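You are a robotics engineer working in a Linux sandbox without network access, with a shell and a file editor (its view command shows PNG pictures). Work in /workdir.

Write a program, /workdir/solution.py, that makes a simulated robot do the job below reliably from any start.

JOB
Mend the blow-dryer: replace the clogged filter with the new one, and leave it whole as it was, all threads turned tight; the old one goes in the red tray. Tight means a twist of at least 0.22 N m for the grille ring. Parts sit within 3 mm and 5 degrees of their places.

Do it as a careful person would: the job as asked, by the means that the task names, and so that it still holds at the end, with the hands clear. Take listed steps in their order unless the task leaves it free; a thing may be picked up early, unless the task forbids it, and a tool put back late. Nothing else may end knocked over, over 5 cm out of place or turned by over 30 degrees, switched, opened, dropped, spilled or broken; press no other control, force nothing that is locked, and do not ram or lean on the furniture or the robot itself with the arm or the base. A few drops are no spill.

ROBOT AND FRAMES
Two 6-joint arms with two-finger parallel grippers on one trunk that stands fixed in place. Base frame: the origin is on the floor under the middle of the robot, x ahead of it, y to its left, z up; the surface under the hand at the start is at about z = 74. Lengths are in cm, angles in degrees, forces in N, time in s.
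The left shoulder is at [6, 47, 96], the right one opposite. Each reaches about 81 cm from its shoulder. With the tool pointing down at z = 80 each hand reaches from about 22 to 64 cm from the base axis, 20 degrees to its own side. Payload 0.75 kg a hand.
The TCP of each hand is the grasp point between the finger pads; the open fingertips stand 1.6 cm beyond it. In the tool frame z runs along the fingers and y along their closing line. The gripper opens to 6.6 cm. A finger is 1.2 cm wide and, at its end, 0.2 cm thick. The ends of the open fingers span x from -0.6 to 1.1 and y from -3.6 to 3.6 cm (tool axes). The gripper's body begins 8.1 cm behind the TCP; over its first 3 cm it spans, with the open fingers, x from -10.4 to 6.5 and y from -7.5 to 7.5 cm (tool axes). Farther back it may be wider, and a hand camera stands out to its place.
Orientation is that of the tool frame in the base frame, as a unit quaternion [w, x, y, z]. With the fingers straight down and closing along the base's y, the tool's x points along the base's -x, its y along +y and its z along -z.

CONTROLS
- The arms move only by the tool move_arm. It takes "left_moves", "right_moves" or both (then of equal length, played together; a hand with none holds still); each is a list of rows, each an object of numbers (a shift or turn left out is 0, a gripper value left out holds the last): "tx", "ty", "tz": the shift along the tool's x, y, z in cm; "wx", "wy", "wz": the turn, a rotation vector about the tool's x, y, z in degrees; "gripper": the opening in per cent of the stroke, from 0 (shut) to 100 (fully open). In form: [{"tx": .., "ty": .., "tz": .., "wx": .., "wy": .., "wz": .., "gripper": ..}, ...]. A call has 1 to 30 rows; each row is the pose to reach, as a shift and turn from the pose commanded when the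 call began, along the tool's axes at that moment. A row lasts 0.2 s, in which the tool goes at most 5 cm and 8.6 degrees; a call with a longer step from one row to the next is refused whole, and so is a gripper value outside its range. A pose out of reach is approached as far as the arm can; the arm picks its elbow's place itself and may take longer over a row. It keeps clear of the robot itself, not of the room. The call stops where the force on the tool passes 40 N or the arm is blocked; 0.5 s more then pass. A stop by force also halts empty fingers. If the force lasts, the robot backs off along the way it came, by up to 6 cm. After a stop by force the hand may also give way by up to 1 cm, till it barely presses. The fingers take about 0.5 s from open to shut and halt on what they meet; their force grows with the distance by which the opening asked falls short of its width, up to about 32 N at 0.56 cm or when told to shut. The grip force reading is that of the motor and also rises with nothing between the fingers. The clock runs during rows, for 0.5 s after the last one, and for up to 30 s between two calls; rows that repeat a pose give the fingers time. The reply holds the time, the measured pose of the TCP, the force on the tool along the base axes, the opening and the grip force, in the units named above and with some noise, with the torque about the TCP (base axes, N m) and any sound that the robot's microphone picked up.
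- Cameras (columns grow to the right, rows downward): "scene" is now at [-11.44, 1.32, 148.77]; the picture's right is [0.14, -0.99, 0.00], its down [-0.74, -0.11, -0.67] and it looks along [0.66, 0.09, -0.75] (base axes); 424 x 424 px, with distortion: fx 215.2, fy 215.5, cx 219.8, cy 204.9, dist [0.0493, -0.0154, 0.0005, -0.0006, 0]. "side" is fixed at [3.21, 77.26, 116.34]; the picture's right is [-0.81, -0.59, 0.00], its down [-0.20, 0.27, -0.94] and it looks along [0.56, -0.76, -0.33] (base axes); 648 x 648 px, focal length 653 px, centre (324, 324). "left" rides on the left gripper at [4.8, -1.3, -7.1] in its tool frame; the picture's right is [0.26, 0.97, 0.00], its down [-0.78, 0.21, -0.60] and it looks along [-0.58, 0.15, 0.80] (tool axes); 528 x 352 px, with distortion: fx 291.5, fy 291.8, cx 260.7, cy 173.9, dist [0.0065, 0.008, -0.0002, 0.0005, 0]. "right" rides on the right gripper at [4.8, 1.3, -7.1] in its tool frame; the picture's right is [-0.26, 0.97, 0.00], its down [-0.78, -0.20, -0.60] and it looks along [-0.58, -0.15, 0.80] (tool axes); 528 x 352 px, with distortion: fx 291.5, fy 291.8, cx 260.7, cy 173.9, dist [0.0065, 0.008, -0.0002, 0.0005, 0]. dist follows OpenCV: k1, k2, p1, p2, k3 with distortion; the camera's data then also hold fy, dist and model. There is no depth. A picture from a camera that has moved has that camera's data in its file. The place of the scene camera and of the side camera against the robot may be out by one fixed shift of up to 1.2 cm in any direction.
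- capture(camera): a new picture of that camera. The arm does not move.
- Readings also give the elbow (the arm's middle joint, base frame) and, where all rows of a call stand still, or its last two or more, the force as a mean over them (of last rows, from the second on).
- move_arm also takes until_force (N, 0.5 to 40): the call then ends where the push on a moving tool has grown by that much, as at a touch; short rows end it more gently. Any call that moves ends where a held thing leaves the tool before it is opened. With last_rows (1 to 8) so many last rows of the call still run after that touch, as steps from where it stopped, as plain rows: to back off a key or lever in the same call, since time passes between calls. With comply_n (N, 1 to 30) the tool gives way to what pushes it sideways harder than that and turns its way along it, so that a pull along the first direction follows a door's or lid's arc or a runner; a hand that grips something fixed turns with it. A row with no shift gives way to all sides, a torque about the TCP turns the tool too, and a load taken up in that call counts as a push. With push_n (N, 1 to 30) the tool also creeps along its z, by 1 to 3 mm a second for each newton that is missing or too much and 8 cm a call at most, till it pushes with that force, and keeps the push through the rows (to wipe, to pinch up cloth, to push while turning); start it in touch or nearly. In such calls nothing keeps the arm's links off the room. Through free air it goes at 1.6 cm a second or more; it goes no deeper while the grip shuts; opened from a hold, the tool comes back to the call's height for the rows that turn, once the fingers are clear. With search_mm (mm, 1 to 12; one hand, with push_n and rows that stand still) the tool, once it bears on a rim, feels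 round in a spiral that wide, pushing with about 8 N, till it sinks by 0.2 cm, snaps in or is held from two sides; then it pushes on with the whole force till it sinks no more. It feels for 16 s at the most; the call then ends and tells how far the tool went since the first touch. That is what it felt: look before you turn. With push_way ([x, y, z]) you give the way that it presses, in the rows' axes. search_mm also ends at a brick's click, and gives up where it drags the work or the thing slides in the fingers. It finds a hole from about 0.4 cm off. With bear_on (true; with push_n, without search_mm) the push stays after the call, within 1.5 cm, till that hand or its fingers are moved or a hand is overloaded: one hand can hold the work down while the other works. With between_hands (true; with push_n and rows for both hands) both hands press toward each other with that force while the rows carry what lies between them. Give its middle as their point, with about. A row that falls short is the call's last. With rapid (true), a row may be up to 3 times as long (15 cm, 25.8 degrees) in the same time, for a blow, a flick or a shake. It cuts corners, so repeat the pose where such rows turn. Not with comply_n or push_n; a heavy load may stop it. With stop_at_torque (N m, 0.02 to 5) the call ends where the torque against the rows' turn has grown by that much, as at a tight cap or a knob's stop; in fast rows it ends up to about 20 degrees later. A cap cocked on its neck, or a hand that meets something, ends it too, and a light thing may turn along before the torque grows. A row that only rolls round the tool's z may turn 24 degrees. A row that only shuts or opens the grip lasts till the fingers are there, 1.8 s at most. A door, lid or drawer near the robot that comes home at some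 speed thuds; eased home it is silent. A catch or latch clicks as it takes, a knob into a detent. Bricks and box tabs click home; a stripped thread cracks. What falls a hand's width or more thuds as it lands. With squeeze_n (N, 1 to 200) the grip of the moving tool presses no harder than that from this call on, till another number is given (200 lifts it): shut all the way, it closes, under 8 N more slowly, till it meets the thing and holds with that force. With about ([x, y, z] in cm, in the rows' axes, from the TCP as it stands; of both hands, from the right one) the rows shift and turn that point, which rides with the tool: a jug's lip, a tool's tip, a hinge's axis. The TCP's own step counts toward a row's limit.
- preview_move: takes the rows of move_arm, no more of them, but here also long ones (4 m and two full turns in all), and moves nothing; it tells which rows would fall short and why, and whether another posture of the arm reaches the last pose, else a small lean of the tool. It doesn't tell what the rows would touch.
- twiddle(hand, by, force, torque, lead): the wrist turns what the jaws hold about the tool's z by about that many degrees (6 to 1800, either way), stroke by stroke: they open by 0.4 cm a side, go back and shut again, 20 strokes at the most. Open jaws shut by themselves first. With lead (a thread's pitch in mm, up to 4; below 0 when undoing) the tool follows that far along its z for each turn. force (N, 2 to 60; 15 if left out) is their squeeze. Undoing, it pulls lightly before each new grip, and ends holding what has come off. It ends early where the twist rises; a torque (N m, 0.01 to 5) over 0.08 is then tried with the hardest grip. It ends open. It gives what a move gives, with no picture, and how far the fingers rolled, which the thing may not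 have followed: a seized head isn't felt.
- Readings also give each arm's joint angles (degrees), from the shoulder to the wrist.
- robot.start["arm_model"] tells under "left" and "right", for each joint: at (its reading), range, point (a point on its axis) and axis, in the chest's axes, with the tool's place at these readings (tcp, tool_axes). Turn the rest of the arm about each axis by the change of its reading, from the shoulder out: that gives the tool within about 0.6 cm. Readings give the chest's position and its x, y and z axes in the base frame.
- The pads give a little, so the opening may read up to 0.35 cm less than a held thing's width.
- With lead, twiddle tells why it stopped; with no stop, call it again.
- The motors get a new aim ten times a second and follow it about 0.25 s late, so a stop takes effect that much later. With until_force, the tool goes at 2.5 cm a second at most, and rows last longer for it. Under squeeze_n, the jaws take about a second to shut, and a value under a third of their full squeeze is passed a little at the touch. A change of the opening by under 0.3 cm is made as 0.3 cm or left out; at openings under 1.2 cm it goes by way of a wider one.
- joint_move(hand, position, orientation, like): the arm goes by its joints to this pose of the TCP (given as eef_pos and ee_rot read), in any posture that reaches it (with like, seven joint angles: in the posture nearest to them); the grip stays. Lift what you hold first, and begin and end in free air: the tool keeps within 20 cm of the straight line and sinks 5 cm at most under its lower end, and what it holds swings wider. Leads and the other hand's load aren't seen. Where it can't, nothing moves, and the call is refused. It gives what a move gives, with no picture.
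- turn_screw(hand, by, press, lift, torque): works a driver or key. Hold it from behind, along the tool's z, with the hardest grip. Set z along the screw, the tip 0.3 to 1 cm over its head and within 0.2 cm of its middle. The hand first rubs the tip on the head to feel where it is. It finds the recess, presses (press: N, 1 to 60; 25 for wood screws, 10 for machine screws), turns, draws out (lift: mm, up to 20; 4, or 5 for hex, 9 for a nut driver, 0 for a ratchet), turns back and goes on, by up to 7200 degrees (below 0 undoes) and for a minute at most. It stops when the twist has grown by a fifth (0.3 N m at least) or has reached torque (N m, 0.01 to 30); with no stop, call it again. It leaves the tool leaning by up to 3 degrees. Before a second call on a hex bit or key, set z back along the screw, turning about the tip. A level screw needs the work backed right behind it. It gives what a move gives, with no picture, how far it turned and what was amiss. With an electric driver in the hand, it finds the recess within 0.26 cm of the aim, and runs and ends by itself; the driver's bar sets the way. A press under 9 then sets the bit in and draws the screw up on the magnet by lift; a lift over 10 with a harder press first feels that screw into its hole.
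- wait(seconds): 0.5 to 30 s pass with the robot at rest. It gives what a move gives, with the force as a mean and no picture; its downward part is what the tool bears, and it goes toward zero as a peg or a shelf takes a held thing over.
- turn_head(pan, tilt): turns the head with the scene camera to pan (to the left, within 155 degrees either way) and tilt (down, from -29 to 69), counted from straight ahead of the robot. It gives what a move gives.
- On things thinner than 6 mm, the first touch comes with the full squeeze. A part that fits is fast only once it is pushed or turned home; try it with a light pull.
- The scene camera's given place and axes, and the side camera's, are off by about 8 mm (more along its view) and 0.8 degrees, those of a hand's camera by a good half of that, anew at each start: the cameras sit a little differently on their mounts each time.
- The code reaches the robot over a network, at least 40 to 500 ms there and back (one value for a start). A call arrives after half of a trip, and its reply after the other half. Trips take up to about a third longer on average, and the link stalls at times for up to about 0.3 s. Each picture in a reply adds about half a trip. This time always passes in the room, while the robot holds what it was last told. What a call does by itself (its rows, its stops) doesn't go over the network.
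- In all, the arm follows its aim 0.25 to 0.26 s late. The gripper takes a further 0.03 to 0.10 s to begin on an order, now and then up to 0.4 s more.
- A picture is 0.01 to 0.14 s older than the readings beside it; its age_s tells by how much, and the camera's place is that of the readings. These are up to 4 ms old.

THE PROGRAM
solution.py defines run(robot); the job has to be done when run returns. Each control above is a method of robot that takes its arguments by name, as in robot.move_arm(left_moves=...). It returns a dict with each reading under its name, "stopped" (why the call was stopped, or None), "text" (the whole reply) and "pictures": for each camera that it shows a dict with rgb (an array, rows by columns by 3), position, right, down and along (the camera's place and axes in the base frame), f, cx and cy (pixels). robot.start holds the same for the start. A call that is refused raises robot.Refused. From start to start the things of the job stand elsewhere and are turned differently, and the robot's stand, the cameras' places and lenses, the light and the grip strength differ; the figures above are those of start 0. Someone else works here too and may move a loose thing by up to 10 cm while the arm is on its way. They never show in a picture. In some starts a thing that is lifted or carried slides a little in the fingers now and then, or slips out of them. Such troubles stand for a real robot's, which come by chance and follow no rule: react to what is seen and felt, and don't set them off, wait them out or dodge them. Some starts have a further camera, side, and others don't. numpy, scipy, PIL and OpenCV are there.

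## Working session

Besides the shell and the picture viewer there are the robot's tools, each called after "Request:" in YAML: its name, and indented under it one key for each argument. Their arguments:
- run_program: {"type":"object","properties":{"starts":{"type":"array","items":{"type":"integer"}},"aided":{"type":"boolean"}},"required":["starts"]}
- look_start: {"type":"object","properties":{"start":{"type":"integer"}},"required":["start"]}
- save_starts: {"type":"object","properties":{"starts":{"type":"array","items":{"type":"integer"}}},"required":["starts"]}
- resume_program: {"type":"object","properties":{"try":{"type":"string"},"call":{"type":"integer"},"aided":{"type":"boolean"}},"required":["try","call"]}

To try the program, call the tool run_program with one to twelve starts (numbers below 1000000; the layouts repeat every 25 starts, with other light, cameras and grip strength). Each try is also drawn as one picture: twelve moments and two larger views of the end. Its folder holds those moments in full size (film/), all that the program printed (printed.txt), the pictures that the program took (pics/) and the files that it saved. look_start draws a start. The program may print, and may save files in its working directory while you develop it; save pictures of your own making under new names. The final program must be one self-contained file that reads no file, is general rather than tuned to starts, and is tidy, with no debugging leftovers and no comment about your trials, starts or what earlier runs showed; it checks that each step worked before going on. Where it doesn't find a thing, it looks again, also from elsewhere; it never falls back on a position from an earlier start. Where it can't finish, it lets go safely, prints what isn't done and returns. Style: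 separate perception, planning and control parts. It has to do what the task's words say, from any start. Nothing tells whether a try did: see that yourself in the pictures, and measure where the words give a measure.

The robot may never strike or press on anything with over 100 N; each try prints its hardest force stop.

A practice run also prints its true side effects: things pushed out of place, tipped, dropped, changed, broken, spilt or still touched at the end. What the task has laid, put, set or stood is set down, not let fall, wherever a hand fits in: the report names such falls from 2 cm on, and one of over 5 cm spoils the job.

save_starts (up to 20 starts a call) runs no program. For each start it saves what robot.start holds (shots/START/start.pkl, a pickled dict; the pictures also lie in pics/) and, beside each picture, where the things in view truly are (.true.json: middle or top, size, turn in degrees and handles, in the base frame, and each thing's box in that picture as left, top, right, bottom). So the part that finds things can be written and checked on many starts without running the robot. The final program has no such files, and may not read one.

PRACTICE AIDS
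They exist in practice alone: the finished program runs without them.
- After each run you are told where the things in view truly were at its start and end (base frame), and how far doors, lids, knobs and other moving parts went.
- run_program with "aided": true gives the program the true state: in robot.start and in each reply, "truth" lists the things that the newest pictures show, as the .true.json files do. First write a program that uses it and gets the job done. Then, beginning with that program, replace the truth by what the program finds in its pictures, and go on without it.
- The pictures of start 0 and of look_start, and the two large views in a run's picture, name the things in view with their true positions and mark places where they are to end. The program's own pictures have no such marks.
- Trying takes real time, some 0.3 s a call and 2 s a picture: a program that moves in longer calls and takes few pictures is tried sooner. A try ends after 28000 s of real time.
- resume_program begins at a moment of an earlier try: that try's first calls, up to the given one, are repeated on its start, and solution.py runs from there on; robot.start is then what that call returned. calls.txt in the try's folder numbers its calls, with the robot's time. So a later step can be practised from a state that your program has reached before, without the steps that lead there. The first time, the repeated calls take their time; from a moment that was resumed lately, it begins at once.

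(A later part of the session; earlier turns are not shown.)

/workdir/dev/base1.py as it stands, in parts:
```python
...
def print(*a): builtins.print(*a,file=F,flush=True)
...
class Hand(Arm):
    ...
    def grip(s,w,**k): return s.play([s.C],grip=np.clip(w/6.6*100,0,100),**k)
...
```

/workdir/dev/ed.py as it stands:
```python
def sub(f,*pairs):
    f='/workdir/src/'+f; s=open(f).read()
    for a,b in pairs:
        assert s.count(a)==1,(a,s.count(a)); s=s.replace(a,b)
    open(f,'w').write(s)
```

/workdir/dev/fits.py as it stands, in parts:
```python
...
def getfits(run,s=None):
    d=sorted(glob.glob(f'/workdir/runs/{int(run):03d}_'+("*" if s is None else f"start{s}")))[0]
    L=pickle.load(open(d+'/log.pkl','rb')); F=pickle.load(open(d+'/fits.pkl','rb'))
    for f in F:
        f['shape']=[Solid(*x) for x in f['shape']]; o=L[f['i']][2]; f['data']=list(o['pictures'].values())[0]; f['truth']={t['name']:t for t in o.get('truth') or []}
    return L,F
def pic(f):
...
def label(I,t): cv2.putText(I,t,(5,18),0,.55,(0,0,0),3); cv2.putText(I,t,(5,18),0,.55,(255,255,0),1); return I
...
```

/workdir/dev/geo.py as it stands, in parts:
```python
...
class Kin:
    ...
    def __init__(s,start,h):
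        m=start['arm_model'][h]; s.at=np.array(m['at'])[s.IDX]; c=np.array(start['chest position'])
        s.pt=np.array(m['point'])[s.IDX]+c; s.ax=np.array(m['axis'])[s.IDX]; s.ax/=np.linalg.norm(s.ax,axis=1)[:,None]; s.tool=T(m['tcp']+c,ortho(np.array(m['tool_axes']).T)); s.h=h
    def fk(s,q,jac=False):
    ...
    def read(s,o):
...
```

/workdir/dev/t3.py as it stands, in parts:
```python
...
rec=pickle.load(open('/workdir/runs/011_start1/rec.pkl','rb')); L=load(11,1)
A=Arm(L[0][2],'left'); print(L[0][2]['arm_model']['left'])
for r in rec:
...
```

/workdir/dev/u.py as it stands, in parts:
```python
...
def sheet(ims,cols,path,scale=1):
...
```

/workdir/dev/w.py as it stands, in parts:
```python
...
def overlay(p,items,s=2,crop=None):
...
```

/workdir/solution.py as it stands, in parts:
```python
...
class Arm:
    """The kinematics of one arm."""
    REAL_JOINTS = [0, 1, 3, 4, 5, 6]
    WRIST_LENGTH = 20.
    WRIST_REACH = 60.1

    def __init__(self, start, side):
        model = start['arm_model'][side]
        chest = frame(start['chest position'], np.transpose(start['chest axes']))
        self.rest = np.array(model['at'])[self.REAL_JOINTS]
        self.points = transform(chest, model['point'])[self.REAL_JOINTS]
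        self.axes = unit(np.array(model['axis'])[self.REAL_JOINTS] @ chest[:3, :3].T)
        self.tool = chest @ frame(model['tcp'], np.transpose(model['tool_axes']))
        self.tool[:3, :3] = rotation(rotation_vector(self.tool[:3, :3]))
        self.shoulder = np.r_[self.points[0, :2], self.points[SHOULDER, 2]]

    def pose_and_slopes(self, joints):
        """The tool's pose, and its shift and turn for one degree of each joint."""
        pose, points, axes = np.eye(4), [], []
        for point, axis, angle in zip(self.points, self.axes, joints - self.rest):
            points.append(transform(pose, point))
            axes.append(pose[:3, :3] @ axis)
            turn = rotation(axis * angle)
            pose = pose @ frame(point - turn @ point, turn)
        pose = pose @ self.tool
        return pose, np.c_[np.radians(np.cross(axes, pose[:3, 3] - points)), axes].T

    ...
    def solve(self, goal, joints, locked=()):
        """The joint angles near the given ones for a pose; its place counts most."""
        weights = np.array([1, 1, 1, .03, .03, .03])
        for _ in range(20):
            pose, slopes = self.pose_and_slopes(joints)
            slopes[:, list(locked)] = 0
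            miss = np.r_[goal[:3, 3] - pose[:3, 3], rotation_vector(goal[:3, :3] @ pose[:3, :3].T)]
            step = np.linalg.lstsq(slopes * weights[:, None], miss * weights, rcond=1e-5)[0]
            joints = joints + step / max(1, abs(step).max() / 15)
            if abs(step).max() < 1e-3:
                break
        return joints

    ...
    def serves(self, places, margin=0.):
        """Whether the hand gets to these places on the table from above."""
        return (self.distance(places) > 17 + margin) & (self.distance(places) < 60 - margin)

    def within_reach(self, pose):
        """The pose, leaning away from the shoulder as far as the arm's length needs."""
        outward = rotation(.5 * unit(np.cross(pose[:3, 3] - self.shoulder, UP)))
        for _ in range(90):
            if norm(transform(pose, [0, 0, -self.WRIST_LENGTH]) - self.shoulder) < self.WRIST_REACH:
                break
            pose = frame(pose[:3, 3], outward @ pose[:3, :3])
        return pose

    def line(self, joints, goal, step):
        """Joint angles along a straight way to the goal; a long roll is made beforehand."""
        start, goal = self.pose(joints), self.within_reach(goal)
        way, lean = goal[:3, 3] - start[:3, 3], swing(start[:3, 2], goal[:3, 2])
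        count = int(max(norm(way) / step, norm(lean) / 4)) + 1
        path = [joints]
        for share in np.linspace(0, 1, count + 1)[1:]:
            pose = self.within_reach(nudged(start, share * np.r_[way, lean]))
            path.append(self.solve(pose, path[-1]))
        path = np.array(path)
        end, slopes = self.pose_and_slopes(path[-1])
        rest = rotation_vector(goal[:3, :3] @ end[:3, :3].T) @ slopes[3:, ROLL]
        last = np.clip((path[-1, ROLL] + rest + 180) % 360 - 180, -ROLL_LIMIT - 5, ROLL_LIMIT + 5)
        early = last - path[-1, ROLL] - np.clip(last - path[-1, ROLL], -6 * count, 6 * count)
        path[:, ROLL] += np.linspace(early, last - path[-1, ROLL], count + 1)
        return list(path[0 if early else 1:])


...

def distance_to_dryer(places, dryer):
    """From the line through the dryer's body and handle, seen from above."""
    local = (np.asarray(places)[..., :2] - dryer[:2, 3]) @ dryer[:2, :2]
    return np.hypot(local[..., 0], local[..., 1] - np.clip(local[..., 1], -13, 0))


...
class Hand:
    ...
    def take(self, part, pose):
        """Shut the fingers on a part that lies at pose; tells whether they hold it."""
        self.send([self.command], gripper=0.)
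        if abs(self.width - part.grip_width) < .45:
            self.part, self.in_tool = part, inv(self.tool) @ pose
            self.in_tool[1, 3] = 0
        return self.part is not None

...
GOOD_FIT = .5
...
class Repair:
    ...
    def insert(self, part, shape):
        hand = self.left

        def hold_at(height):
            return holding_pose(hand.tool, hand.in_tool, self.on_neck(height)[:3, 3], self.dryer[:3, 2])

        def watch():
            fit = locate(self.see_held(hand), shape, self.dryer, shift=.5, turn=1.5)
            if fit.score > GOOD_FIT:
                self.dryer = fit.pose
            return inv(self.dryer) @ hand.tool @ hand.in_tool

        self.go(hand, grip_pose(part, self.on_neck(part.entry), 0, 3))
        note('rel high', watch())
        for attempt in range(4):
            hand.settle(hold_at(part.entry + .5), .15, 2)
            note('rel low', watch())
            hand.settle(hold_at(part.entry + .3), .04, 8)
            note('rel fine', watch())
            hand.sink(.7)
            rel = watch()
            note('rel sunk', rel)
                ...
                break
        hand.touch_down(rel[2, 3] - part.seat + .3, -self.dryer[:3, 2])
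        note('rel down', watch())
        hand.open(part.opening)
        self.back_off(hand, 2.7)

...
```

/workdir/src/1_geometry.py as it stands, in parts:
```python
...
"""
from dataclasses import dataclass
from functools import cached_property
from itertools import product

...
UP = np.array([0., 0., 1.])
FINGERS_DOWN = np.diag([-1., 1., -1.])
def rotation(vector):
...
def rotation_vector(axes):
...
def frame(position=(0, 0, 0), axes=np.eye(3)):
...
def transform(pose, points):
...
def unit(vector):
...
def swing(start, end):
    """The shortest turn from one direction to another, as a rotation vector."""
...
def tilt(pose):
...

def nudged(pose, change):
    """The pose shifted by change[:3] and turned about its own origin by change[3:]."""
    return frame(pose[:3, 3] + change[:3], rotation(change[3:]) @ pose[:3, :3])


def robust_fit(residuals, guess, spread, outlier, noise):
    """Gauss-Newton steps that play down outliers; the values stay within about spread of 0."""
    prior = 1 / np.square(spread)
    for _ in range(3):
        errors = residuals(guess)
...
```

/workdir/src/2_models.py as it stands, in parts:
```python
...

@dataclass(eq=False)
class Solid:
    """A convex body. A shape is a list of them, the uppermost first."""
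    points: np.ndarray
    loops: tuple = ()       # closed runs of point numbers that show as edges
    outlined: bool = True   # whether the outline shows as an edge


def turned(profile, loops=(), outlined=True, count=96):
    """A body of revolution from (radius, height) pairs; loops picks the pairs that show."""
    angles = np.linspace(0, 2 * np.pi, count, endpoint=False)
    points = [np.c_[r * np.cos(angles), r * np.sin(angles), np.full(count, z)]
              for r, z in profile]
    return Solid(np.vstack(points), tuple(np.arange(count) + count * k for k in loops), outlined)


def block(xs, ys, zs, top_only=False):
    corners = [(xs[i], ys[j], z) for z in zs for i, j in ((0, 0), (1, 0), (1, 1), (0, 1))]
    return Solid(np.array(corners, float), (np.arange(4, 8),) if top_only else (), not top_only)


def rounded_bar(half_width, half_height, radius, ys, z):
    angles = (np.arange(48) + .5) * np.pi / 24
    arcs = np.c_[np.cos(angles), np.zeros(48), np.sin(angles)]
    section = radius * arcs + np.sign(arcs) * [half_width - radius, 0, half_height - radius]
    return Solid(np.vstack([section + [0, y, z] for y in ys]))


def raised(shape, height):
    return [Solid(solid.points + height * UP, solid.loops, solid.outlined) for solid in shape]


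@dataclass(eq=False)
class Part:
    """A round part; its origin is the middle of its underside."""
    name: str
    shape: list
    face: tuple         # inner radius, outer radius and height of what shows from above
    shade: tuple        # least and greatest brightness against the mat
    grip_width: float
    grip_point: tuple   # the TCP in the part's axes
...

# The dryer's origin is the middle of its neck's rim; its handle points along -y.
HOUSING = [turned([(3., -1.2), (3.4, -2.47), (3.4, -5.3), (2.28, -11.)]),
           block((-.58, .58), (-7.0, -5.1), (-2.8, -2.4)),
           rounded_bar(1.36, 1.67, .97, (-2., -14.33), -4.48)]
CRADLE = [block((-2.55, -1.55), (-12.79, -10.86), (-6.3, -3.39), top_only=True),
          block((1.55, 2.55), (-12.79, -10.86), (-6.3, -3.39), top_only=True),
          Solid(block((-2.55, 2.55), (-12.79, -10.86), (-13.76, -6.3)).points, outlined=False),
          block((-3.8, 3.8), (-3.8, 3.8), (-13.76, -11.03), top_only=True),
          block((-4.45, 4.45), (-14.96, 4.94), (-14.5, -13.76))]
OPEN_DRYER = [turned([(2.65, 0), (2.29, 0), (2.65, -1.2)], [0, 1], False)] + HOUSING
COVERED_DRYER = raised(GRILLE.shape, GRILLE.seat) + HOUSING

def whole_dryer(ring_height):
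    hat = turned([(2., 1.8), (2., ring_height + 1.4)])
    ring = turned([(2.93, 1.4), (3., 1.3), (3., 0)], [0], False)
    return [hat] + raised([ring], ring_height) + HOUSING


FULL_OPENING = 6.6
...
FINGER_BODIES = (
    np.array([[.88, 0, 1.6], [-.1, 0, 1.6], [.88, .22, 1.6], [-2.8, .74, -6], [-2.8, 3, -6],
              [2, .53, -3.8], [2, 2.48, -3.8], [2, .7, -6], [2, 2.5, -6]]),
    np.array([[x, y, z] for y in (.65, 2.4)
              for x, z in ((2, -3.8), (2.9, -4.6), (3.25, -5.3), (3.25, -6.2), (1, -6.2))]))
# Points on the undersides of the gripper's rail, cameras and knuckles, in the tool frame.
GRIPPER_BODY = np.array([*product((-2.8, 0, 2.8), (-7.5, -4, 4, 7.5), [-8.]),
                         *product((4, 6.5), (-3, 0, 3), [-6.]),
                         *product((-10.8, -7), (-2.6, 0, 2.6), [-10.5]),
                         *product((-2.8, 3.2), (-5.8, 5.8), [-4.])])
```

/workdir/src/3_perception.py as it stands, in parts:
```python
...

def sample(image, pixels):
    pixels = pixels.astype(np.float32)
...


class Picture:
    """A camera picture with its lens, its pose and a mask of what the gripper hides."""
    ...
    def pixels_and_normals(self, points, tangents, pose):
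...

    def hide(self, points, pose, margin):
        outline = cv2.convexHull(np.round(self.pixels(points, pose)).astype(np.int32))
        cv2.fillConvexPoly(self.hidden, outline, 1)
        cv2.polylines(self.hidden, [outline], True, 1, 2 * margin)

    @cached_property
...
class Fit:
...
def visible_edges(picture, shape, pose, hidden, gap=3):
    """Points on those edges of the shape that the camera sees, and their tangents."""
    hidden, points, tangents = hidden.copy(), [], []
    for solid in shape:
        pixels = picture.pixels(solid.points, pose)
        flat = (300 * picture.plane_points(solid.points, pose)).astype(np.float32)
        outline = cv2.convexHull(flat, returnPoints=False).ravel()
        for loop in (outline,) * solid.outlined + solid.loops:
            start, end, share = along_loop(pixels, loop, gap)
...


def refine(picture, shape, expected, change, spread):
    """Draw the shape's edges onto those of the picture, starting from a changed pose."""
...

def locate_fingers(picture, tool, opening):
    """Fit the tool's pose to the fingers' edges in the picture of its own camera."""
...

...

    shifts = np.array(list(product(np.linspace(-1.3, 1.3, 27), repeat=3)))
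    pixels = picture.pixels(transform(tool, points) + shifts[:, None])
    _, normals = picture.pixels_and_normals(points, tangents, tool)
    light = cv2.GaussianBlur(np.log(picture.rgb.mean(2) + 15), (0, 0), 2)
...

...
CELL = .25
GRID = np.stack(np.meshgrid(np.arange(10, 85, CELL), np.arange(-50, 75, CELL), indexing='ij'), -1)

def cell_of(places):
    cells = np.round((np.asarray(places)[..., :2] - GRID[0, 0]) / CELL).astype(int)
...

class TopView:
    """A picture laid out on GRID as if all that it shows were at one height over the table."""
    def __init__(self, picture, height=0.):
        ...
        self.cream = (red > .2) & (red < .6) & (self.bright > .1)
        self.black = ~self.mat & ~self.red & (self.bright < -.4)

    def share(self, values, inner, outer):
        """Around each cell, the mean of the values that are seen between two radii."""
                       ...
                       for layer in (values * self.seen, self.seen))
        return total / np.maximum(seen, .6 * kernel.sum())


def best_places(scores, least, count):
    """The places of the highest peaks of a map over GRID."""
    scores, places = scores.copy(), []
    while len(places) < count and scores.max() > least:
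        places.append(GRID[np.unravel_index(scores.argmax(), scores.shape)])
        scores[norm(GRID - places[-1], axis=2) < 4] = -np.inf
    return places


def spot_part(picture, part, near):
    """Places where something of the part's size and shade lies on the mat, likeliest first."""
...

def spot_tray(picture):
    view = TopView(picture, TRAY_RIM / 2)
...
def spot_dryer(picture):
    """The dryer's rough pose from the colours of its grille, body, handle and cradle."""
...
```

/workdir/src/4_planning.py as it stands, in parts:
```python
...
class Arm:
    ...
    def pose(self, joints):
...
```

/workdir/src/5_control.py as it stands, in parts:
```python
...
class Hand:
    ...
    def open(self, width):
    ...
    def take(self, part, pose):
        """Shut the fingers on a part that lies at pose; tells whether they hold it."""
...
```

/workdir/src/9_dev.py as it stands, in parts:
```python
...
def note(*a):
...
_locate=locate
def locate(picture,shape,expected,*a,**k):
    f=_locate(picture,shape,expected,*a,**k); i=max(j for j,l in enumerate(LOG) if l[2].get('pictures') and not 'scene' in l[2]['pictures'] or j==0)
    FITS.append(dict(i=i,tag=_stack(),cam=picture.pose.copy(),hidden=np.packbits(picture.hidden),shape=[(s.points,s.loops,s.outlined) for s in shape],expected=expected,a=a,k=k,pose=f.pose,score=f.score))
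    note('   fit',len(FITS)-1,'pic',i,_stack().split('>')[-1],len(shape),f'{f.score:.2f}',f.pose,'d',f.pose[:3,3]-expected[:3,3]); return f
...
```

```bash
cd /workdir && cp -r src tmp/src_v1 && cd dev && python - <<'E'
from ed import *
sub('1_geometry.py',
('''def nudged(pose, change):
    """The pose shifted by change[:3] and turned about its own origin by change[3:]."""
    return frame(pose[:3, 3] + change[:3], rotation(change[3:]) @ pose[:3, :3])
''','''def nudged(pose, change):
    """The pose shifted by change[:3] and turned by change[3:], both in its own axes."""
    return pose @ frame(change[:3], rotation(change[3:]))


def apart(places, place):
    """The distance as seen from above."""
    return norm(np.asarray(places)[..., :2] - np.asarray(place)[..., :2], axis=-1)
'''),
('from functools import cached_property\n','from functools import cached_property, partial\n'))

s=open('/workdir/src/2_models.py').read()
a=s.index('@dataclass(eq=False)\nclass Solid'); b=s.index('def block(')
s=s[:a]+'''@dataclass(eq=False)
class Solid:
    """A convex body. A shape is a list of them, the uppermost first."""
    points: np.ndarray
    above: tuple = ()       # closed runs of point numbers that show as edges from above
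    below: tuple = ()       # and from below
    outlined: bool = True   # whether the outline shows as an edge


def turned(profile, above=(), below=(), outlined=True, count=96):
    """A body of revolution from (radius, height) pairs; above and below pick those that show."""
    angles = np.linspace(0, 2 * np.pi, count, endpoint=False)
    points = [np.c_[r * np.cos(angles), r * np.sin(angles), np.full(count, z)]
              for r, z in profile]
    loops = (tuple(np.arange(count) + count * k for k in side) for side in (above, below))
    return Solid(np.vstack(points), *loops, outlined)


'''+s[b:]
s=s.replace("    return Solid(np.array(corners, float), (np.arange(4, 8),) if top_only else (), not top_only)","    return Solid(np.array(corners, float), (np.arange(4, 8),) * top_only, outlined=not top_only)")
s=s.replace("    return [Solid(solid.points + height * UP, solid.loops, solid.outlined) for solid in shape]","    return [replace(solid, points=solid.points + height * UP) for solid in shape]")
a=s.index('@dataclass(eq=False)\nclass Part'); b=s.index("# The dryer's origin")
s=s[:a]+'''@dataclass
class Band:
    """A round band of a part that the fingers can take."""
    width: float
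    height: float


@dataclass(eq=False)
class Part:
    """A round part; its origin is the middle of its underside."""
    name: str
    shape: list
    face: tuple     # inner radius, outer radius and height of what shows from above
    shade: tuple    # least and greatest brightness against the mat, as logarithms
    grip: Band      # where it is held for fitting
    girth: Band     # where it is held when it has tumbled over
    rests: tuple    # the tilts other than upright in which it can lie
    seat: float     # its height over the neck's rim where it comes to rest
    entry: float    # the height at which its close fit begins

    @cached_property
    def points(self):
        return np.vstack([solid.points for solid in self.shape])

    def lying(self, place, axes=np.eye(3), floor=0.):
        """Its pose when it touches the table, or a floor that high over it, at a place."""
        points = self.points @ axes.T
        middle = (points.min(0) + points.max(0)) / 2
        return frame([*(place[:2] - middle[:2]), TABLE + floor - points[:, 2].min()], axes)


TABLE = 74.
NECK_HEIGHT = 14.5
BORE = 2.29
RING_HOME = -.8
THREAD_PITCH = .2
THREAD_TURNS = 2.
TRAY_FLOOR, TRAY_RIM = .4, 2.6

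FILTER_SHAPE = [turned([(.6, 2.4), (.6, .6)], above=[0]), turned([(2.2, .6), (2.2, 0)])]
OLD_FILTER, NEW_FILTER = (
    Part(name, FILTER_SHAPE, face=(0, 2.2, .4), shade=shade, grip=Band(1.1, 1.7),
         girth=Band(4.3, .3), rests=(132,), seat=-1.3, entry=0.)
    for name, shade in (('clogged filter', (-.9, .05)), ('new filter', (0., 3.))))
GRILLE = Part('grille', [turned([(2., 2.4), (2., .95)]), turned([(2.6, .95), (2.6, .6)]),
                         turned([(2.2, .6), (2.2, 0)])],
              face=(0, 2.6, .9), shade=(-4., -.5), grip=Band(3.9, 2.), girth=Band(5.1, .8),
              rests=(112, 180), seat=-.6, entry=0.)
RING = Part('ring', [turned([(2.93, 1.4), (2.05, 1.4), (3., 1.3), (3., 0), (2.7, 0)],
                            above=[0, 1], below=[1, 3, 4], outlined=False)],
            face=(2.05, 2.95, 1.3), shade=(-4., 3.), grip=Band(5.9, .9), girth=Band(5.9, .7),
            rests=(90, 180), seat=RING_HOME + THREAD_TURNS * THREAD_PITCH, entry=.6)

'''+s[b:]
s=s.replace("OPEN_DRYER = [turned([(2.65, 0), (2.29, 0), (2.65, -1.2)], [0, 1], False)] + HOUSING","OPEN_DRYER = [turned([(2.65, 0), (BORE, 0), (2.65, -1.2)], above=[0, 1], outlined=False)] + HOUSING")
s=s.replace("raised(GRILLE.shape, GRILLE.seat) + HOUSING","raised(GRILLE.shape[:2], GRILLE.seat) + HOUSING")
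s=s.replace("(3., 0)], [0], False)","(3., 0)], above=[0], outlined=False)")
s=s.replace('''# Points on the undersides of the gripper's rail, cameras and knuckles, in the tool frame.
''','''PAD = np.array([.3, 0, 1.1])    # where the fingers hold a part, in the tool frame
# Points on the gripper's rail, cameras, knuckles and wrist, in the tool frame.
''').replace('''                         *product((-2.8, 3.2), (-5.8, 5.8), [-4.])])''','''                         *product((-2.8, 3.2), (-5.8, 5.8), [-4.]),
                         *product((-4, 4), (-4, 4), (-15., -23.))])''')
open('/workdir/src/2_models.py','w').write(s)
sub('1_geometry.py',('from dataclasses import dataclass\n','from dataclasses import dataclass, replace\n'))

s=open('/workdir/src/3_perception.py').read()
s=s.replace('''    for solid in shape:
        pixels = picture.pixels(solid.points, pose)
''','''    from_above = (inv(pose) @ picture.pose)[2, 3] > 1
    for solid in shape if from_above else shape[::-1]:
        pixels = picture.pixels(solid.points, pose)
''').replace("for loop in (outline,) * solid.outlined + solid.loops:","for loop in (outline,) * solid.outlined + (solid.above if from_above else solid.below):")
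a=s.index('def locate(picture'); b=s.index('def locate_fingers')
s=s[:a]+'''def locate(picture, shape, expected, spread, plausible=lambda pose: True):
    """Fit a shape whose pose may be off by twice the spread: shifts and turns in its own axes."""
    spread, camera = np.array(spread, float), inv(expected) @ picture.pose
    sight = -camera[:3, 3]
    span = int(np.clip(2 * spread[:2].max() * picture.focal[0] / norm(sight), 6, 70)) // 2 * 2
    points, tangents = visible_edges(picture, shape, expected, 0 * picture.hidden, gap=5)
    if len(points) < 10:
        return Fit(expected, 0.)
    maps = np.pad(np.where(picture.hidden, .2, picture.edge_maps),
                  [(0, 0), (2 * span,) * 2, (2 * span,) * 2], constant_values=.2)
    windows = np.lib.stride_tricks.sliding_window_view(maps, (2 * span + 1,) * 2, (1, 2))
    guesses = []
    for draw in [np.zeros(4), *np.random.default_rng(0).normal(size=(120, 4))]:
        change = np.r_[draw[0] * spread[2] * unit(sight), draw[1:] * spread[3:]]
        pixels, normals = picture.pixels_and_normals(points, tangents, nudged(expected, change))
        directions = np.round(np.arctan2(normals[:, 1], normals[:, 0]) * 8 / np.pi).astype(int) % 8
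        at = np.clip(pixels + span + .5, 0, picture.size + 2 * span - 1).astype(int)
        scores = windows[directions, at[:, 1], at[:, 0], ::2, ::2].mean(0)
        offset = 2 * np.array(np.unravel_index(scores.argmax(), scores.shape))[::-1] - span
        distance = (sight + change[:3]) @ camera[:3, 2]
        change[:3] += camera[:3, :2] @ (offset / picture.focal) * distance
        guesses.append((scores.max(), change))
    guesses.sort(key=lambda guess: -guess[0])
    starts = [change for _, change in guesses[:40] if plausible(nudged(expected, change))][:4]
    fits = [refine(picture, shape, expected, change, spread) for change in [np.zeros(6)] + starts]
    return max((fit for fit in fits if plausible(fit.pose)), default=Fit(expected, 0.),
               key=lambda fit: fit.score + .05 * (fit is fits[0]))


def looks_like(picture, part, pose):
    """Whether the picture has the part's grey shade where that pose puts it."""
    _, outer, height = part.face
    pixels = picture.pixels(turned([(outer - .45, height)]).points, pose)[None]
    looks = sample(picture.against_mat, pixels)[sample(picture.hidden, pixels) == 0]
    if len(looks) < 6:
        return False
    bright, green, red = np.median(looks, axis=0)
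    return part.shade[0] < bright < part.shade[1] and green < -.1 and red < .24


def locate_part(picture, part, expected, spread):
    return locate(picture, part.shape, expected, spread, partial(looks_like, picture, part))


def locate_lying(picture, part, place, tumbled):
    """Fit a part that lies about at a place on the table; upright, unless it may have tumbled."""
    turns = [np.eye(3)] + [rotation(yaw * UP) @ rotation([0, rest, 0])
                           for rest in part.rests * tumbled
                           for yaw in ([0] if rest == 180 else range(0, 360, 30))]
    turn = 9 if tumbled else 3
    return max((locate_part(picture, part, part.lying(place, axes), (.8, .8, .6, turn, turn, .1))
                for axes in turns), key=lambda fit: fit.score)


'''+s[b:]
s=s.replace('''    pixels = picture.pixels(transform(tool, points) + shifts[:, None])
''','''    pixels = picture.pixels(transform(in_camera, points) + shifts[:, None], picture.pose)
''')
a=s.index('def cell_of'); b=s.index('class TopView')
s=s[:a]+s[b:]
s=s.replace('''        self.black = ~self.mat & ~self.red & (self.bright < -.4)
''','''        self.black = ~self.mat & ~self.red & (self.bright < -.4)
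        self.grey = ~self.mat & (red < .24)
''')
a=s.index('def spot_part'); b=s.index('def spot_tray')
s=s[:a]+'''def spot_part(picture, part, near, least=.5):
    """Places where something of the part's size and shade lies on the table, likeliest first."""
    inner, outer, height = part.face
    view = TopView(picture, height)
    around = view.share(view.grey, outer + .5, outer + 1.3)
    hole = view.share(view.grey, 0, inner - .9) if inner else 0
    cover = view.share(view.grey, inner, outer - .15)
    shade = view.share(view.bright * view.grey, inner, outer - .15) / np.maximum(cover, .05)
    scores = (cover - around - .5 * hole) * (part.shade[0] < shade) * (shade < part.shade[1])
    return best_places(np.where(scores > least, 1 + scores - .006 * apart(GRID, near), 0), 0, 3)


'''+s[b:]
s=s.replace("scores[norm(GRID - places[-1], axis=2) < 4]","scores[apart(GRID, places[-1]) < 4]")
open('/workdir/src/3_perception.py','w').write(s)
E
sed -i 's/s.points,s.loops,s.outlined/s.points,s.above,s.below,s.outlined/' ../src/9_dev.py
sed -i 's/f\[.shape.\]=\[Solid(\*x) for x in f\[.shape.\]\]/f["shape"]=[Solid(*x) if len(x)==4 else Solid(x[0],x[1],(),x[2]) for x in f["shape"]]/' fits.py
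cat > t5.py <<'E'
from fits import *
L,F=getfits(11,1)
ims=[]
for k,part,sp in ((20,NEW_FILTER,(.7,.7,.4,3,3,.1)),(21,NEW_FILTER,(.7,.7,.4,3,3,.1)),(23,NEW_FILTER,(.7,.7,.4,3,3,.1)),(10,GRILLE,(.4,.4,.4,3,3,.1)),(12,GRILLE,(.4,.4,.4,3,3,.1)),(55,GRILLE,(.4,.4,.4,3,3,.1)),(57,GRILLE,(.4,.4,.4,3,3,.1)),(15,OLD_FILTER,(.4,.4,.4,3,3,.1)),(16,OLD_FILTER,(.4,.4,.4,3,3,.1)),(121,OLD_FILTER,(.4,.4,.4,3,3,.1)),(89,RING,(.4,.4,.4,3,3,.1)),(109,RING,(.4,.4,.4,3,3,.1))):
    p=pic(F[k]); t=time.time(); f=locate_part(p,part,F[k]['expected'],sp); print(k,round(f.score,2),round(F[k]['score'],2),f.pose[:3,3]-F[k]['pose'][:3,3],round(time.time()-t,2))
    px=p.pixels(turned([(part.face[1]-.45,part.face[2])]).points,f.pose)[None]; print('   ',np.median(sample(p.against_mat,px)[sample(p.hidden,px)==0],0))
    ims.append(label(overlay(p,[(part.shape,f.pose)],2,(140,0,380,240)),f'{k} {f.score:.2f}'))
sheet(ims,4,'/workdir/tmp/a.png')
E
python t5.py
```

```text
20 0.74 0.17 [ 0.86  0.43 -0.01] 0.18
    [ 0.33 -0.2   0.05]
21 0.81 0.3 [1.77 0.04 0.64] 0.17
    [ 0.46 -0.21  0.03]
23 0.0 0.63 [-0.09  0.02  0.02] 0.1
    [-0.77 -0.21  0.04]
10 0.81 0.82 [ 0.  0. -0.] 0.15
    [-0.79 -0.21  0.02]
12 0.85 0.84 [ 0. -0.  0.] 0.15
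    [-0.8  -0.21  0.01]
55 0.87 0.86 [ 0. -0. -0.] 0.15
    [-0.84 -0.22  0.  ]
57 0.87 0.87 [ 0.  0. -0.] 0.15
    [-0.83 -0.21  0.01]
15 0.79 0.78 [ 0. -0.  0.] 0.14
    [-0.24 -0.19  0.16]
16 0.75 0.77 [-0.   -0.    0.01] 0.15
    [-0.34 -0.18  0.17]
121 0.79 0.78 [ 0. -0. -0.] 0.14
    [-0.39 -0.18  0.18]
89 0.92 0.93 [ 0.  0. -0.] 0.16
    [ 0.18 -0.18  0.09]
109 0.76 0.77 [ 0.  0. -0.] 0.16
    [ 0.28 -0.18  0.1 ]
```

View /workdir/tmp/a.png

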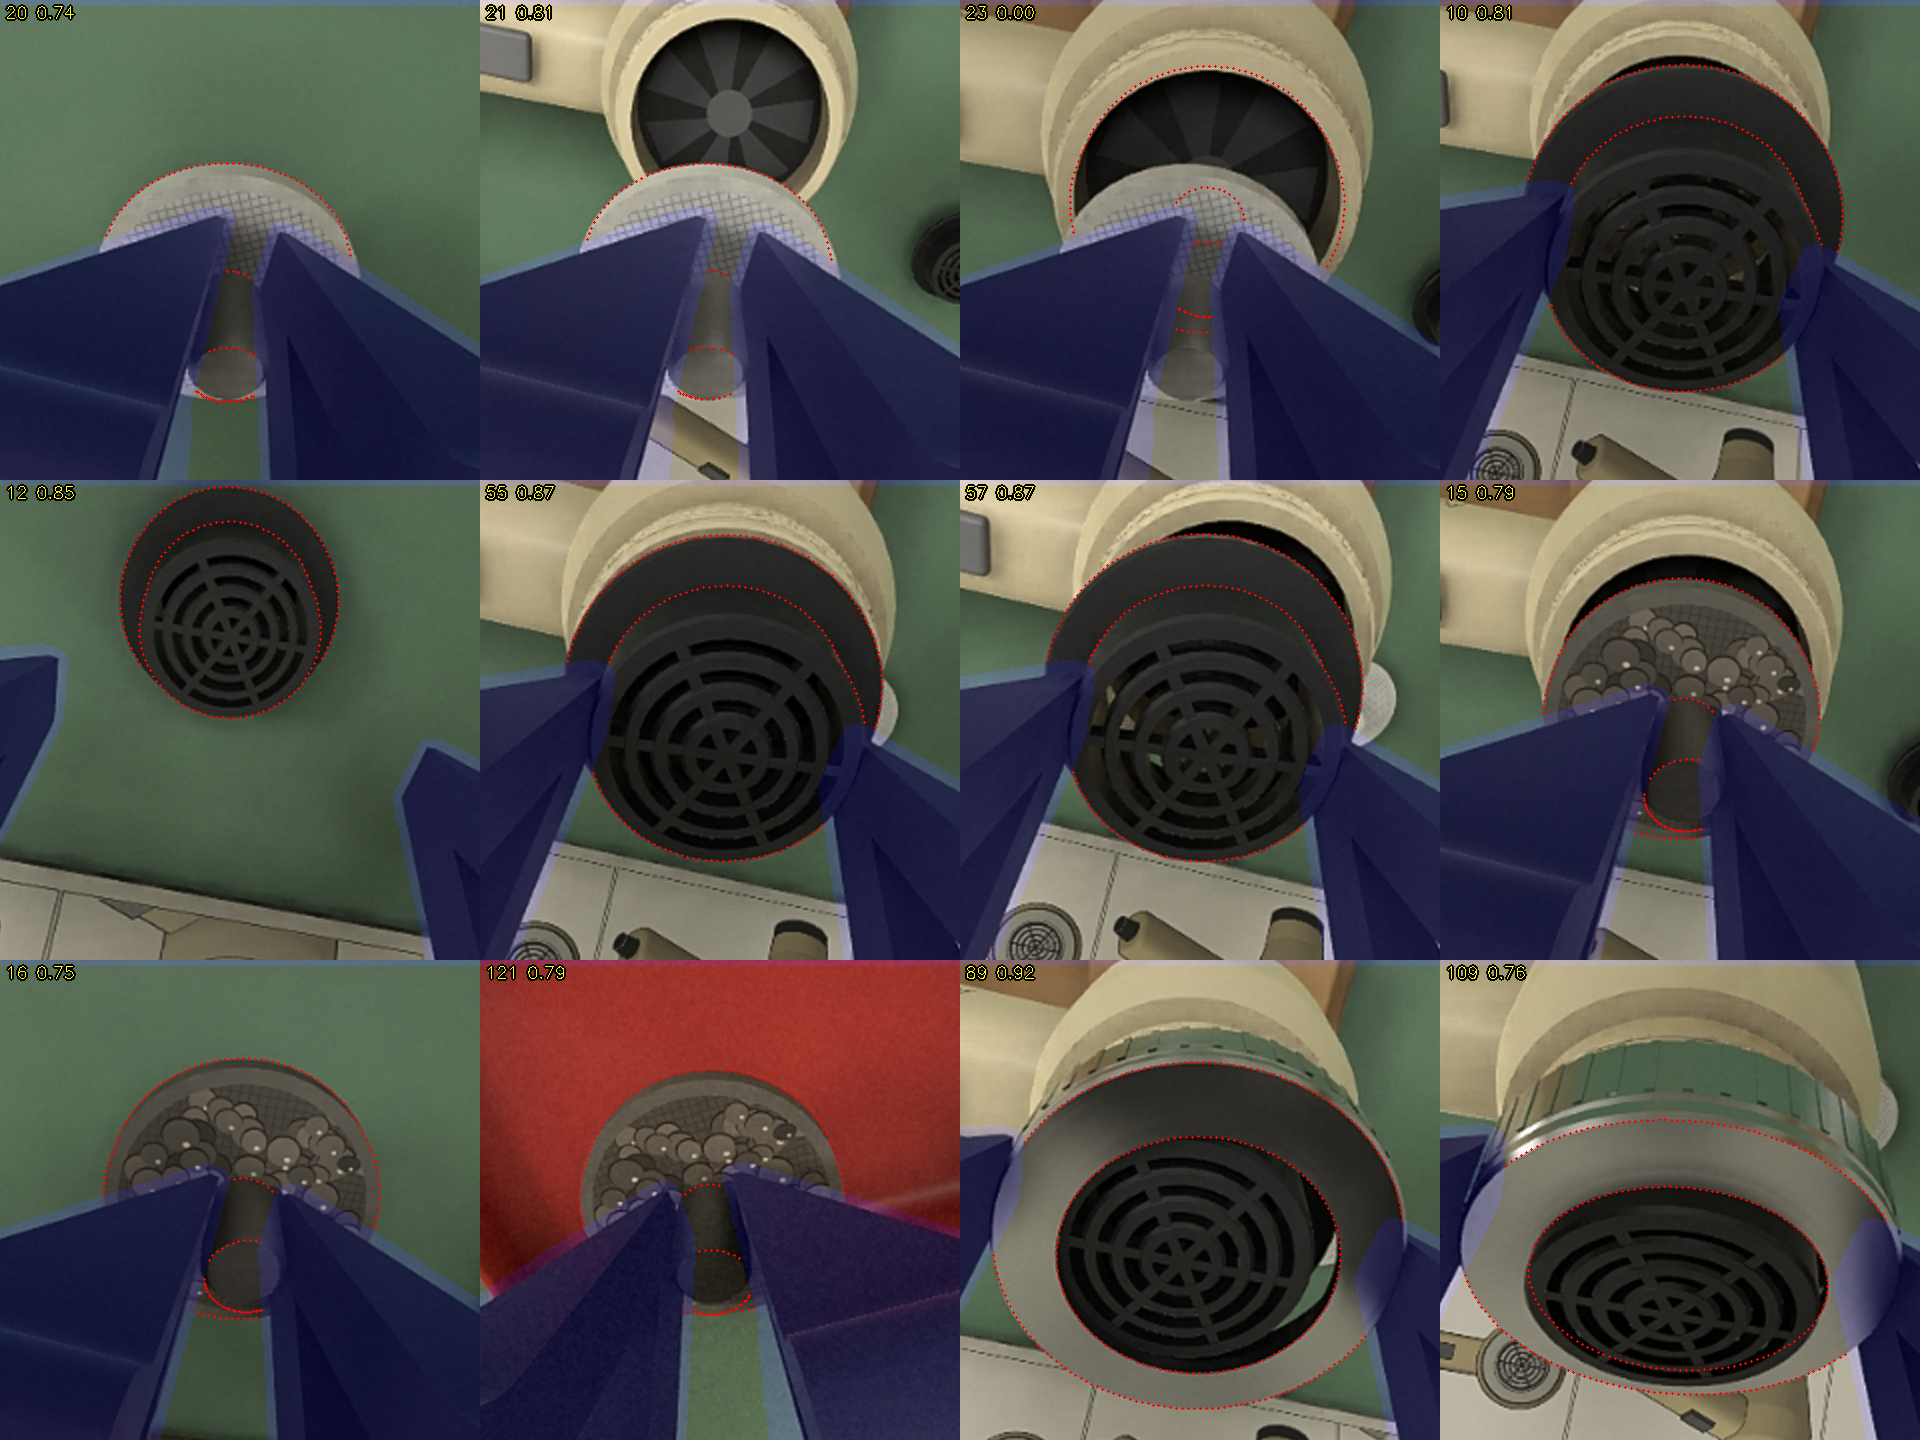

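```bash
cd /workdir && cat > src/4_planning.py <<'E'
# ======================================================================================
# Planning
# ======================================================================================

BASE, SHOULDER, ELBOW, FOREARM, WRIST, ROLL = range(6)
ROLL_LIMIT = 165.
HOVER_HEIGHT = TABLE + 8.5
CRUISE_HEIGHT = TABLE + NECK_HEIGHT + 6.8


class Arm:
    """The kinematics of one arm."""
    REAL_JOINTS = [0, 1, 3, 4, 5, 6]
    WRIST_LENGTH = 20.
    WRIST_REACH = 59.9

    def __init__(self, start, side):
        model = start['arm_model'][side]
        chest = frame(start['chest position'], np.transpose(start['chest axes']))
        self.rest = np.array(model['at'])[self.REAL_JOINTS]
        self.limits = np.array(model['range'])[self.REAL_JOINTS] + [6, -6]
        self.limits[WRIST, 0] = 10
        self.points = transform(chest, model['point'])[self.REAL_JOINTS]
        self.axes = unit(np.array(model['axis'])[self.REAL_JOINTS] @ chest[:3, :3].T)
        self.tool = chest @ frame(model['tcp'], np.transpose(model['tool_axes']))
        self.tool[:3, :3] = rotation(rotation_vector(self.tool[:3, :3]))
        self.shoulder = np.r_[self.points[BASE, :2], self.points[SHOULDER, 2]]

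    def pose_and_slopes(self, joints):
        """The tool's pose, and its shift and turn for one degree of each joint."""
        pose, points, axes = np.eye(4), [], []
        for point, axis, angle in zip(self.points, self.axes, joints - self.rest):
            points.append(transform(pose, point))
            axes.append(pose[:3, :3] @ axis)
            turn = rotation(axis * angle)
            pose = pose @ frame(point - turn @ point, turn)
        pose = pose @ self.tool
        return pose, np.c_[np.radians(np.cross(axes, pose[:3, 3] - points)), axes].T

    def pose(self, joints):
        return self.pose_and_slopes(joints)[0]

    def solve(self, goal, joints):
        """The joint angles near the given ones for a pose; its place counts most."""
        weights = np.array([1, 1, 1, .03, .03, .03])
        for _ in range(20):
            pose, slopes = self.pose_and_slopes(joints)
            miss = np.r_[goal[:3, 3] - pose[:3, 3], rotation_vector(goal[:3, :3] @ pose[:3, :3].T)]
            step = np.linalg.lstsq(slopes * weights[:, None], miss * weights, rcond=1e-5)[0]
            joints = joints + step / max(1, abs(step).max() / 15)
            if abs(step).max() < 1e-3:
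                break
        return joints

    def bearing(self, place):
        return np.degrees(np.arctan2(*(place[:2] - self.shoulder[:2])[::-1]))

    def serves(self, places, margin=0.):
        """Whether the hand gets to these places on the table from above."""
        return abs(apart(places, self.shoulder) - 38) < 21 - margin

    def within_reach(self, pose):
        """The pose, leaning away from the shoulder as far as the arm's length needs."""
        outward = rotation(.5 * unit(np.cross(pose[:3, 3] - self.shoulder, UP)))
        for _ in range(90):
            if norm(transform(pose, [0, 0, -self.WRIST_LENGTH]) - self.shoulder) < self.WRIST_REACH:
                break
            pose = frame(pose[:3, 3], outward @ pose[:3, :3])
        return pose

    def line(self, joints, goal, step):
        """Joint angles along a straight way to the goal; a long roll is made beforehand."""
        start, goal = self.pose(joints), self.within_reach(goal)
        way, lean = goal[:3, 3] - start[:3, 3], swing(start[:3, 2], goal[:3, 2])
        count = int(max(norm(way) / step, norm(lean) / 4)) + 1
        path = [joints]
        for share in np.linspace(0, 1, count + 1)[1:]:
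            pose = frame(start[:3, 3] + share * way, rotation(share * lean) @ start[:3, :3])
            path.append(self.solve(self.within_reach(pose), path[-1]))
        path = np.array(path)
        end, slopes = self.pose_and_slopes(path[-1])
        rest = rotation_vector(goal[:3, :3] @ end[:3, :3].T) @ slopes[3:, ROLL]
        last = np.clip((path[-1, ROLL] + rest + 180) % 360 - 180, *self.limits[ROLL])
        first = np.clip(joints[ROLL], last - 7 * count, last + 7 * count)
        path[:, ROLL] = np.linspace(first, last, count + 1)
        return list(path[1 if first == joints[ROLL] else 0:])

    def reaches(self, goal):
        """Whether the tool gets to the pose with all joints well within their range."""
        joints = np.array([-self.bearing(goal[:3, 3]), 30, 90, 0, 60, 0])
        path = np.array(self.line(joints, goal, step=10))
        miss = inv(goal) @ self.pose(path[-1])
        return (np.all((self.limits[:, 0] <= path) & (path <= self.limits[:, 1]))
                and norm(miss[:3, 3]) < .1 and norm(rotation_vector(miss[:3, :3])) < 3)


def tool_axes(yaw, pitch=0.):
    return rotation(yaw * UP) @ FINGERS_DOWN @ rotation([0, pitch, 0])


def tool_over(place, height, yaw=0.):
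    return frame([*place[:2], height], tool_axes(yaw))


def backed(tool, distance):
    return tool @ frame([0, 0, -distance])


def grip_pose(band, pose, axes, pad=PAD):
    """The tool's pose, with these axes, for taking a part that lies at pose by a band."""
    return frame(transform(pose, band.height * UP) - axes @ pad, axes)


def holding_pose(tool, in_tool, goal):
    """The tool's pose that brings what it holds to the goal's place and axis."""
    axes = rotation(swing((tool @ in_tool)[:3, 2], goal[:3, 2])) @ tool[:3, :3]
    return frame(goal[:3, 3] - axes @ in_tool[:3, 3], axes)


def distance_to_dryer(places, dryer):
    """From the line through the dryer's body and handle, seen from above."""
    local = (np.asarray(places)[..., :2] - dryer[:2, 3]) @ dryer[:2, :2]
    return np.hypot(local[..., 0], local[..., 1] - np.clip(local[..., 1], -13, 0))


def route(start, goal, dryer):
    """Poses that lead to the goal: low over the table, high wherever the dryer is near."""
    if apart(start[:3, 3], goal[:3, 3]) < 2 and norm(swing(start[:3, 0], goal[:3, 0])) < 25:
        return [goal]
    lean = max(norm(pose[:2, 2]) for pose in (start, goal))
    places = np.linspace(start[:3, 3], goal[:3, 3], 60)
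    near = places[distance_to_dryer(places, dryer) < 10 + 20 * lean]
    corners = [(places[0], start, HOVER_HEIGHT - 1), (places[-1], goal, HOVER_HEIGHT - 1)]
    if len(near):
        corners[1:1] = [(near[0], start, CRUISE_HEIGHT), (near[-1], goal, CRUISE_HEIGHT)]
    return [frame([x, y, max(z, least)], pose[:3, :3]) for (x, y, z), pose, least in corners] + [goal]


def free_place(room, dryer, arms):
    """A place with room around it, handy to the dryer, that all these arms get to."""
    scores = np.minimum(np.minimum(room, distance_to_dryer(GRID, dryer) - 8), 9)
    scores *= np.all([arm.serves(GRID, margin=3) for arm in arms], axis=0)
    handy = scores - .04 * apart(GRID, dryer[:2, 3] - [4, 0])
    return next(iter(best_places(np.where(scores > 5, handy, 0), 0, 1)), None)


class Surroundings:
    """The tall things on the table, for choosing poses of one arm's tool that clear them."""
    TURNS = [tool_axes(*turn) for turn in product(range(-180, 180, 10), range(-60, 61, 10))]

    def __init__(self, low, dryer, arm):
        depths = CELL * distance_transform_edt(~low)
        bulky = (depths > 0) & (CELL * distance_transform_edt(depths < 3.5) < 4.5)
        heights = np.minimum(1 + 2 * depths, 22) * bulky
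        heights[distance_to_dryer(GRID, dryer) < 2.7] = 12.
        heights[apart(GRID, dryer[:2, 3]) < 3.6] = 17.
        self.tops = np.dstack([GRID, TABLE + heights])[::3, ::3][heights[::3, ::3] > 0]
        self.arm = arm

    def clearance(self, tool):
        points = transform(tool, np.r_[GRIPPER_BODY, FINGERTIPS])
        if points[:len(GRIPPER_BODY), 2].min() < TABLE + 2:
            return 0.
        gaps = points[:, None] - self.tops[apart(self.tops, tool[:3, 3]) < 24]
        gaps[..., 2] = np.maximum(gaps[..., 2], 0)
        return norm(gaps, axis=2).min(initial=2.5)

    def choose(self, options):
        """Of (tool pose, cost) pairs, the pose that is cheapest, clearest and within reach."""
        best, least = None, np.inf
        priced = [(tool, cost + .3 * norm(tool[:3, 1] - [0, 1, 0])) for tool, cost in options]
        for tool, cost in sorted(priced, key=lambda option: option[1]):
            if cost >= least:
                break
            clearance = self.clearance(tool)
            total = cost + 2.5 - clearance
            if clearance > .6 and total < least and self.arm.reaches(tool):
                best, least = tool, total
        return best

    def view(self, place):
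        """A pose from which the hand's camera sees a place on the table."""
        return self.choose((tool_over(place, height, yaw), (height - HOVER_HEIGHT) / 8)
                           for height in (HOVER_HEIGHT + 1.5, CRUISE_HEIGHT)
                           for yaw in range(-180, 180, 15))

    def grasp(self, band, pose):
        """A pose for taking a part: shutting across its axis, and as nearly along it as may be."""
        axis = pose[:3, 2] if tilt(pose) > 8 else UP
        options = []
        for axes in self.TURNS:
            tool, skew = grip_pose(band, pose, axes), abs(axes[:, 1] @ axis)
            tool[2, 3] += max(0, TABLE + .1 - transform(tool, FINGERTIPS)[:, 2].min())
            if skew < .1:
                options.append((tool, 5 * skew + .05 * norm(swing(-axes[:, 2], axis))))
        return self.choose(options)

    def put_down(self, part, in_tool, place, floor=0.):
        """A pose in which the held part touches the table, as nearly upright as may be."""
        poses = [part.lying(place, axes @ in_tool[:3, :3], floor) for axes in self.TURNS]
        tool = self.choose((pose @ inv(in_tool), .1 * tilt(pose)) for pose in poses)
        if tool is not None and tilt(tool @ in_tool) < 9:
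            return holding_pose(tool, in_tool, part.lying(place, floor=floor))
        return tool


E
cat > src/5_control.py <<'E'
# ======================================================================================
# Control
# ======================================================================================

class Setback(Exception):
    """Something has not worked, and the step can be tried again."""


class Unfinished(Exception):
    """The job cannot go on."""


class Hand:
    """One arm with its gripper and camera; it makes up for friction and for the tool's lean."""
    # Where each joint comes to rest against its command, after moving backward and forward.
    LAGS = np.array([[.2, 1.9, .1, .2, .45, .3], [-.1, -.45, -.55, -.2, -.2, -.3]])
    TOUCH = 5.5     # N as read

    def __init__(self, robot, side):
        self.robot, self.side = robot, side
        self.arm = Arm(robot.start, side)
        self.lags = self.LAGS.copy()
        self.lean = np.zeros(3)     # of the true tool against the one read, in the arm's plane
        self.lean_weight = 1.
        self.part = None            # what it holds,
        self.band = None            # by which band,
        self.in_tool = None         # and that part's pose in the tool frame
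        self.read(robot.start)
        self.command = self.joints
        self.mount = self.given_mount = inv(self.tool) @ Picture(robot.start['pictures'][side]).pose

    def read(self, reply):
        def reading(name):
            return reply[f'{self.side}_{name}']

        axes = Rotation.from_quat(np.roll(reading('ee_rot'), -1)).as_matrix()
        joints = np.array(reading('joint angles'))[Arm.REAL_JOINTS]
        self.joints = self.arm.solve(frame(reading('eef_pos'), axes), joints)
        self.press, self.twist = reading('contact_force')[2], reading('wrist_torque')[2]
        self.width, self.squeeze = reading('gripper_width'), reading('grasp_force')

    def plane(self, pose):
        return rotation(self.arm.bearing(pose[:3, 3]) * UP)

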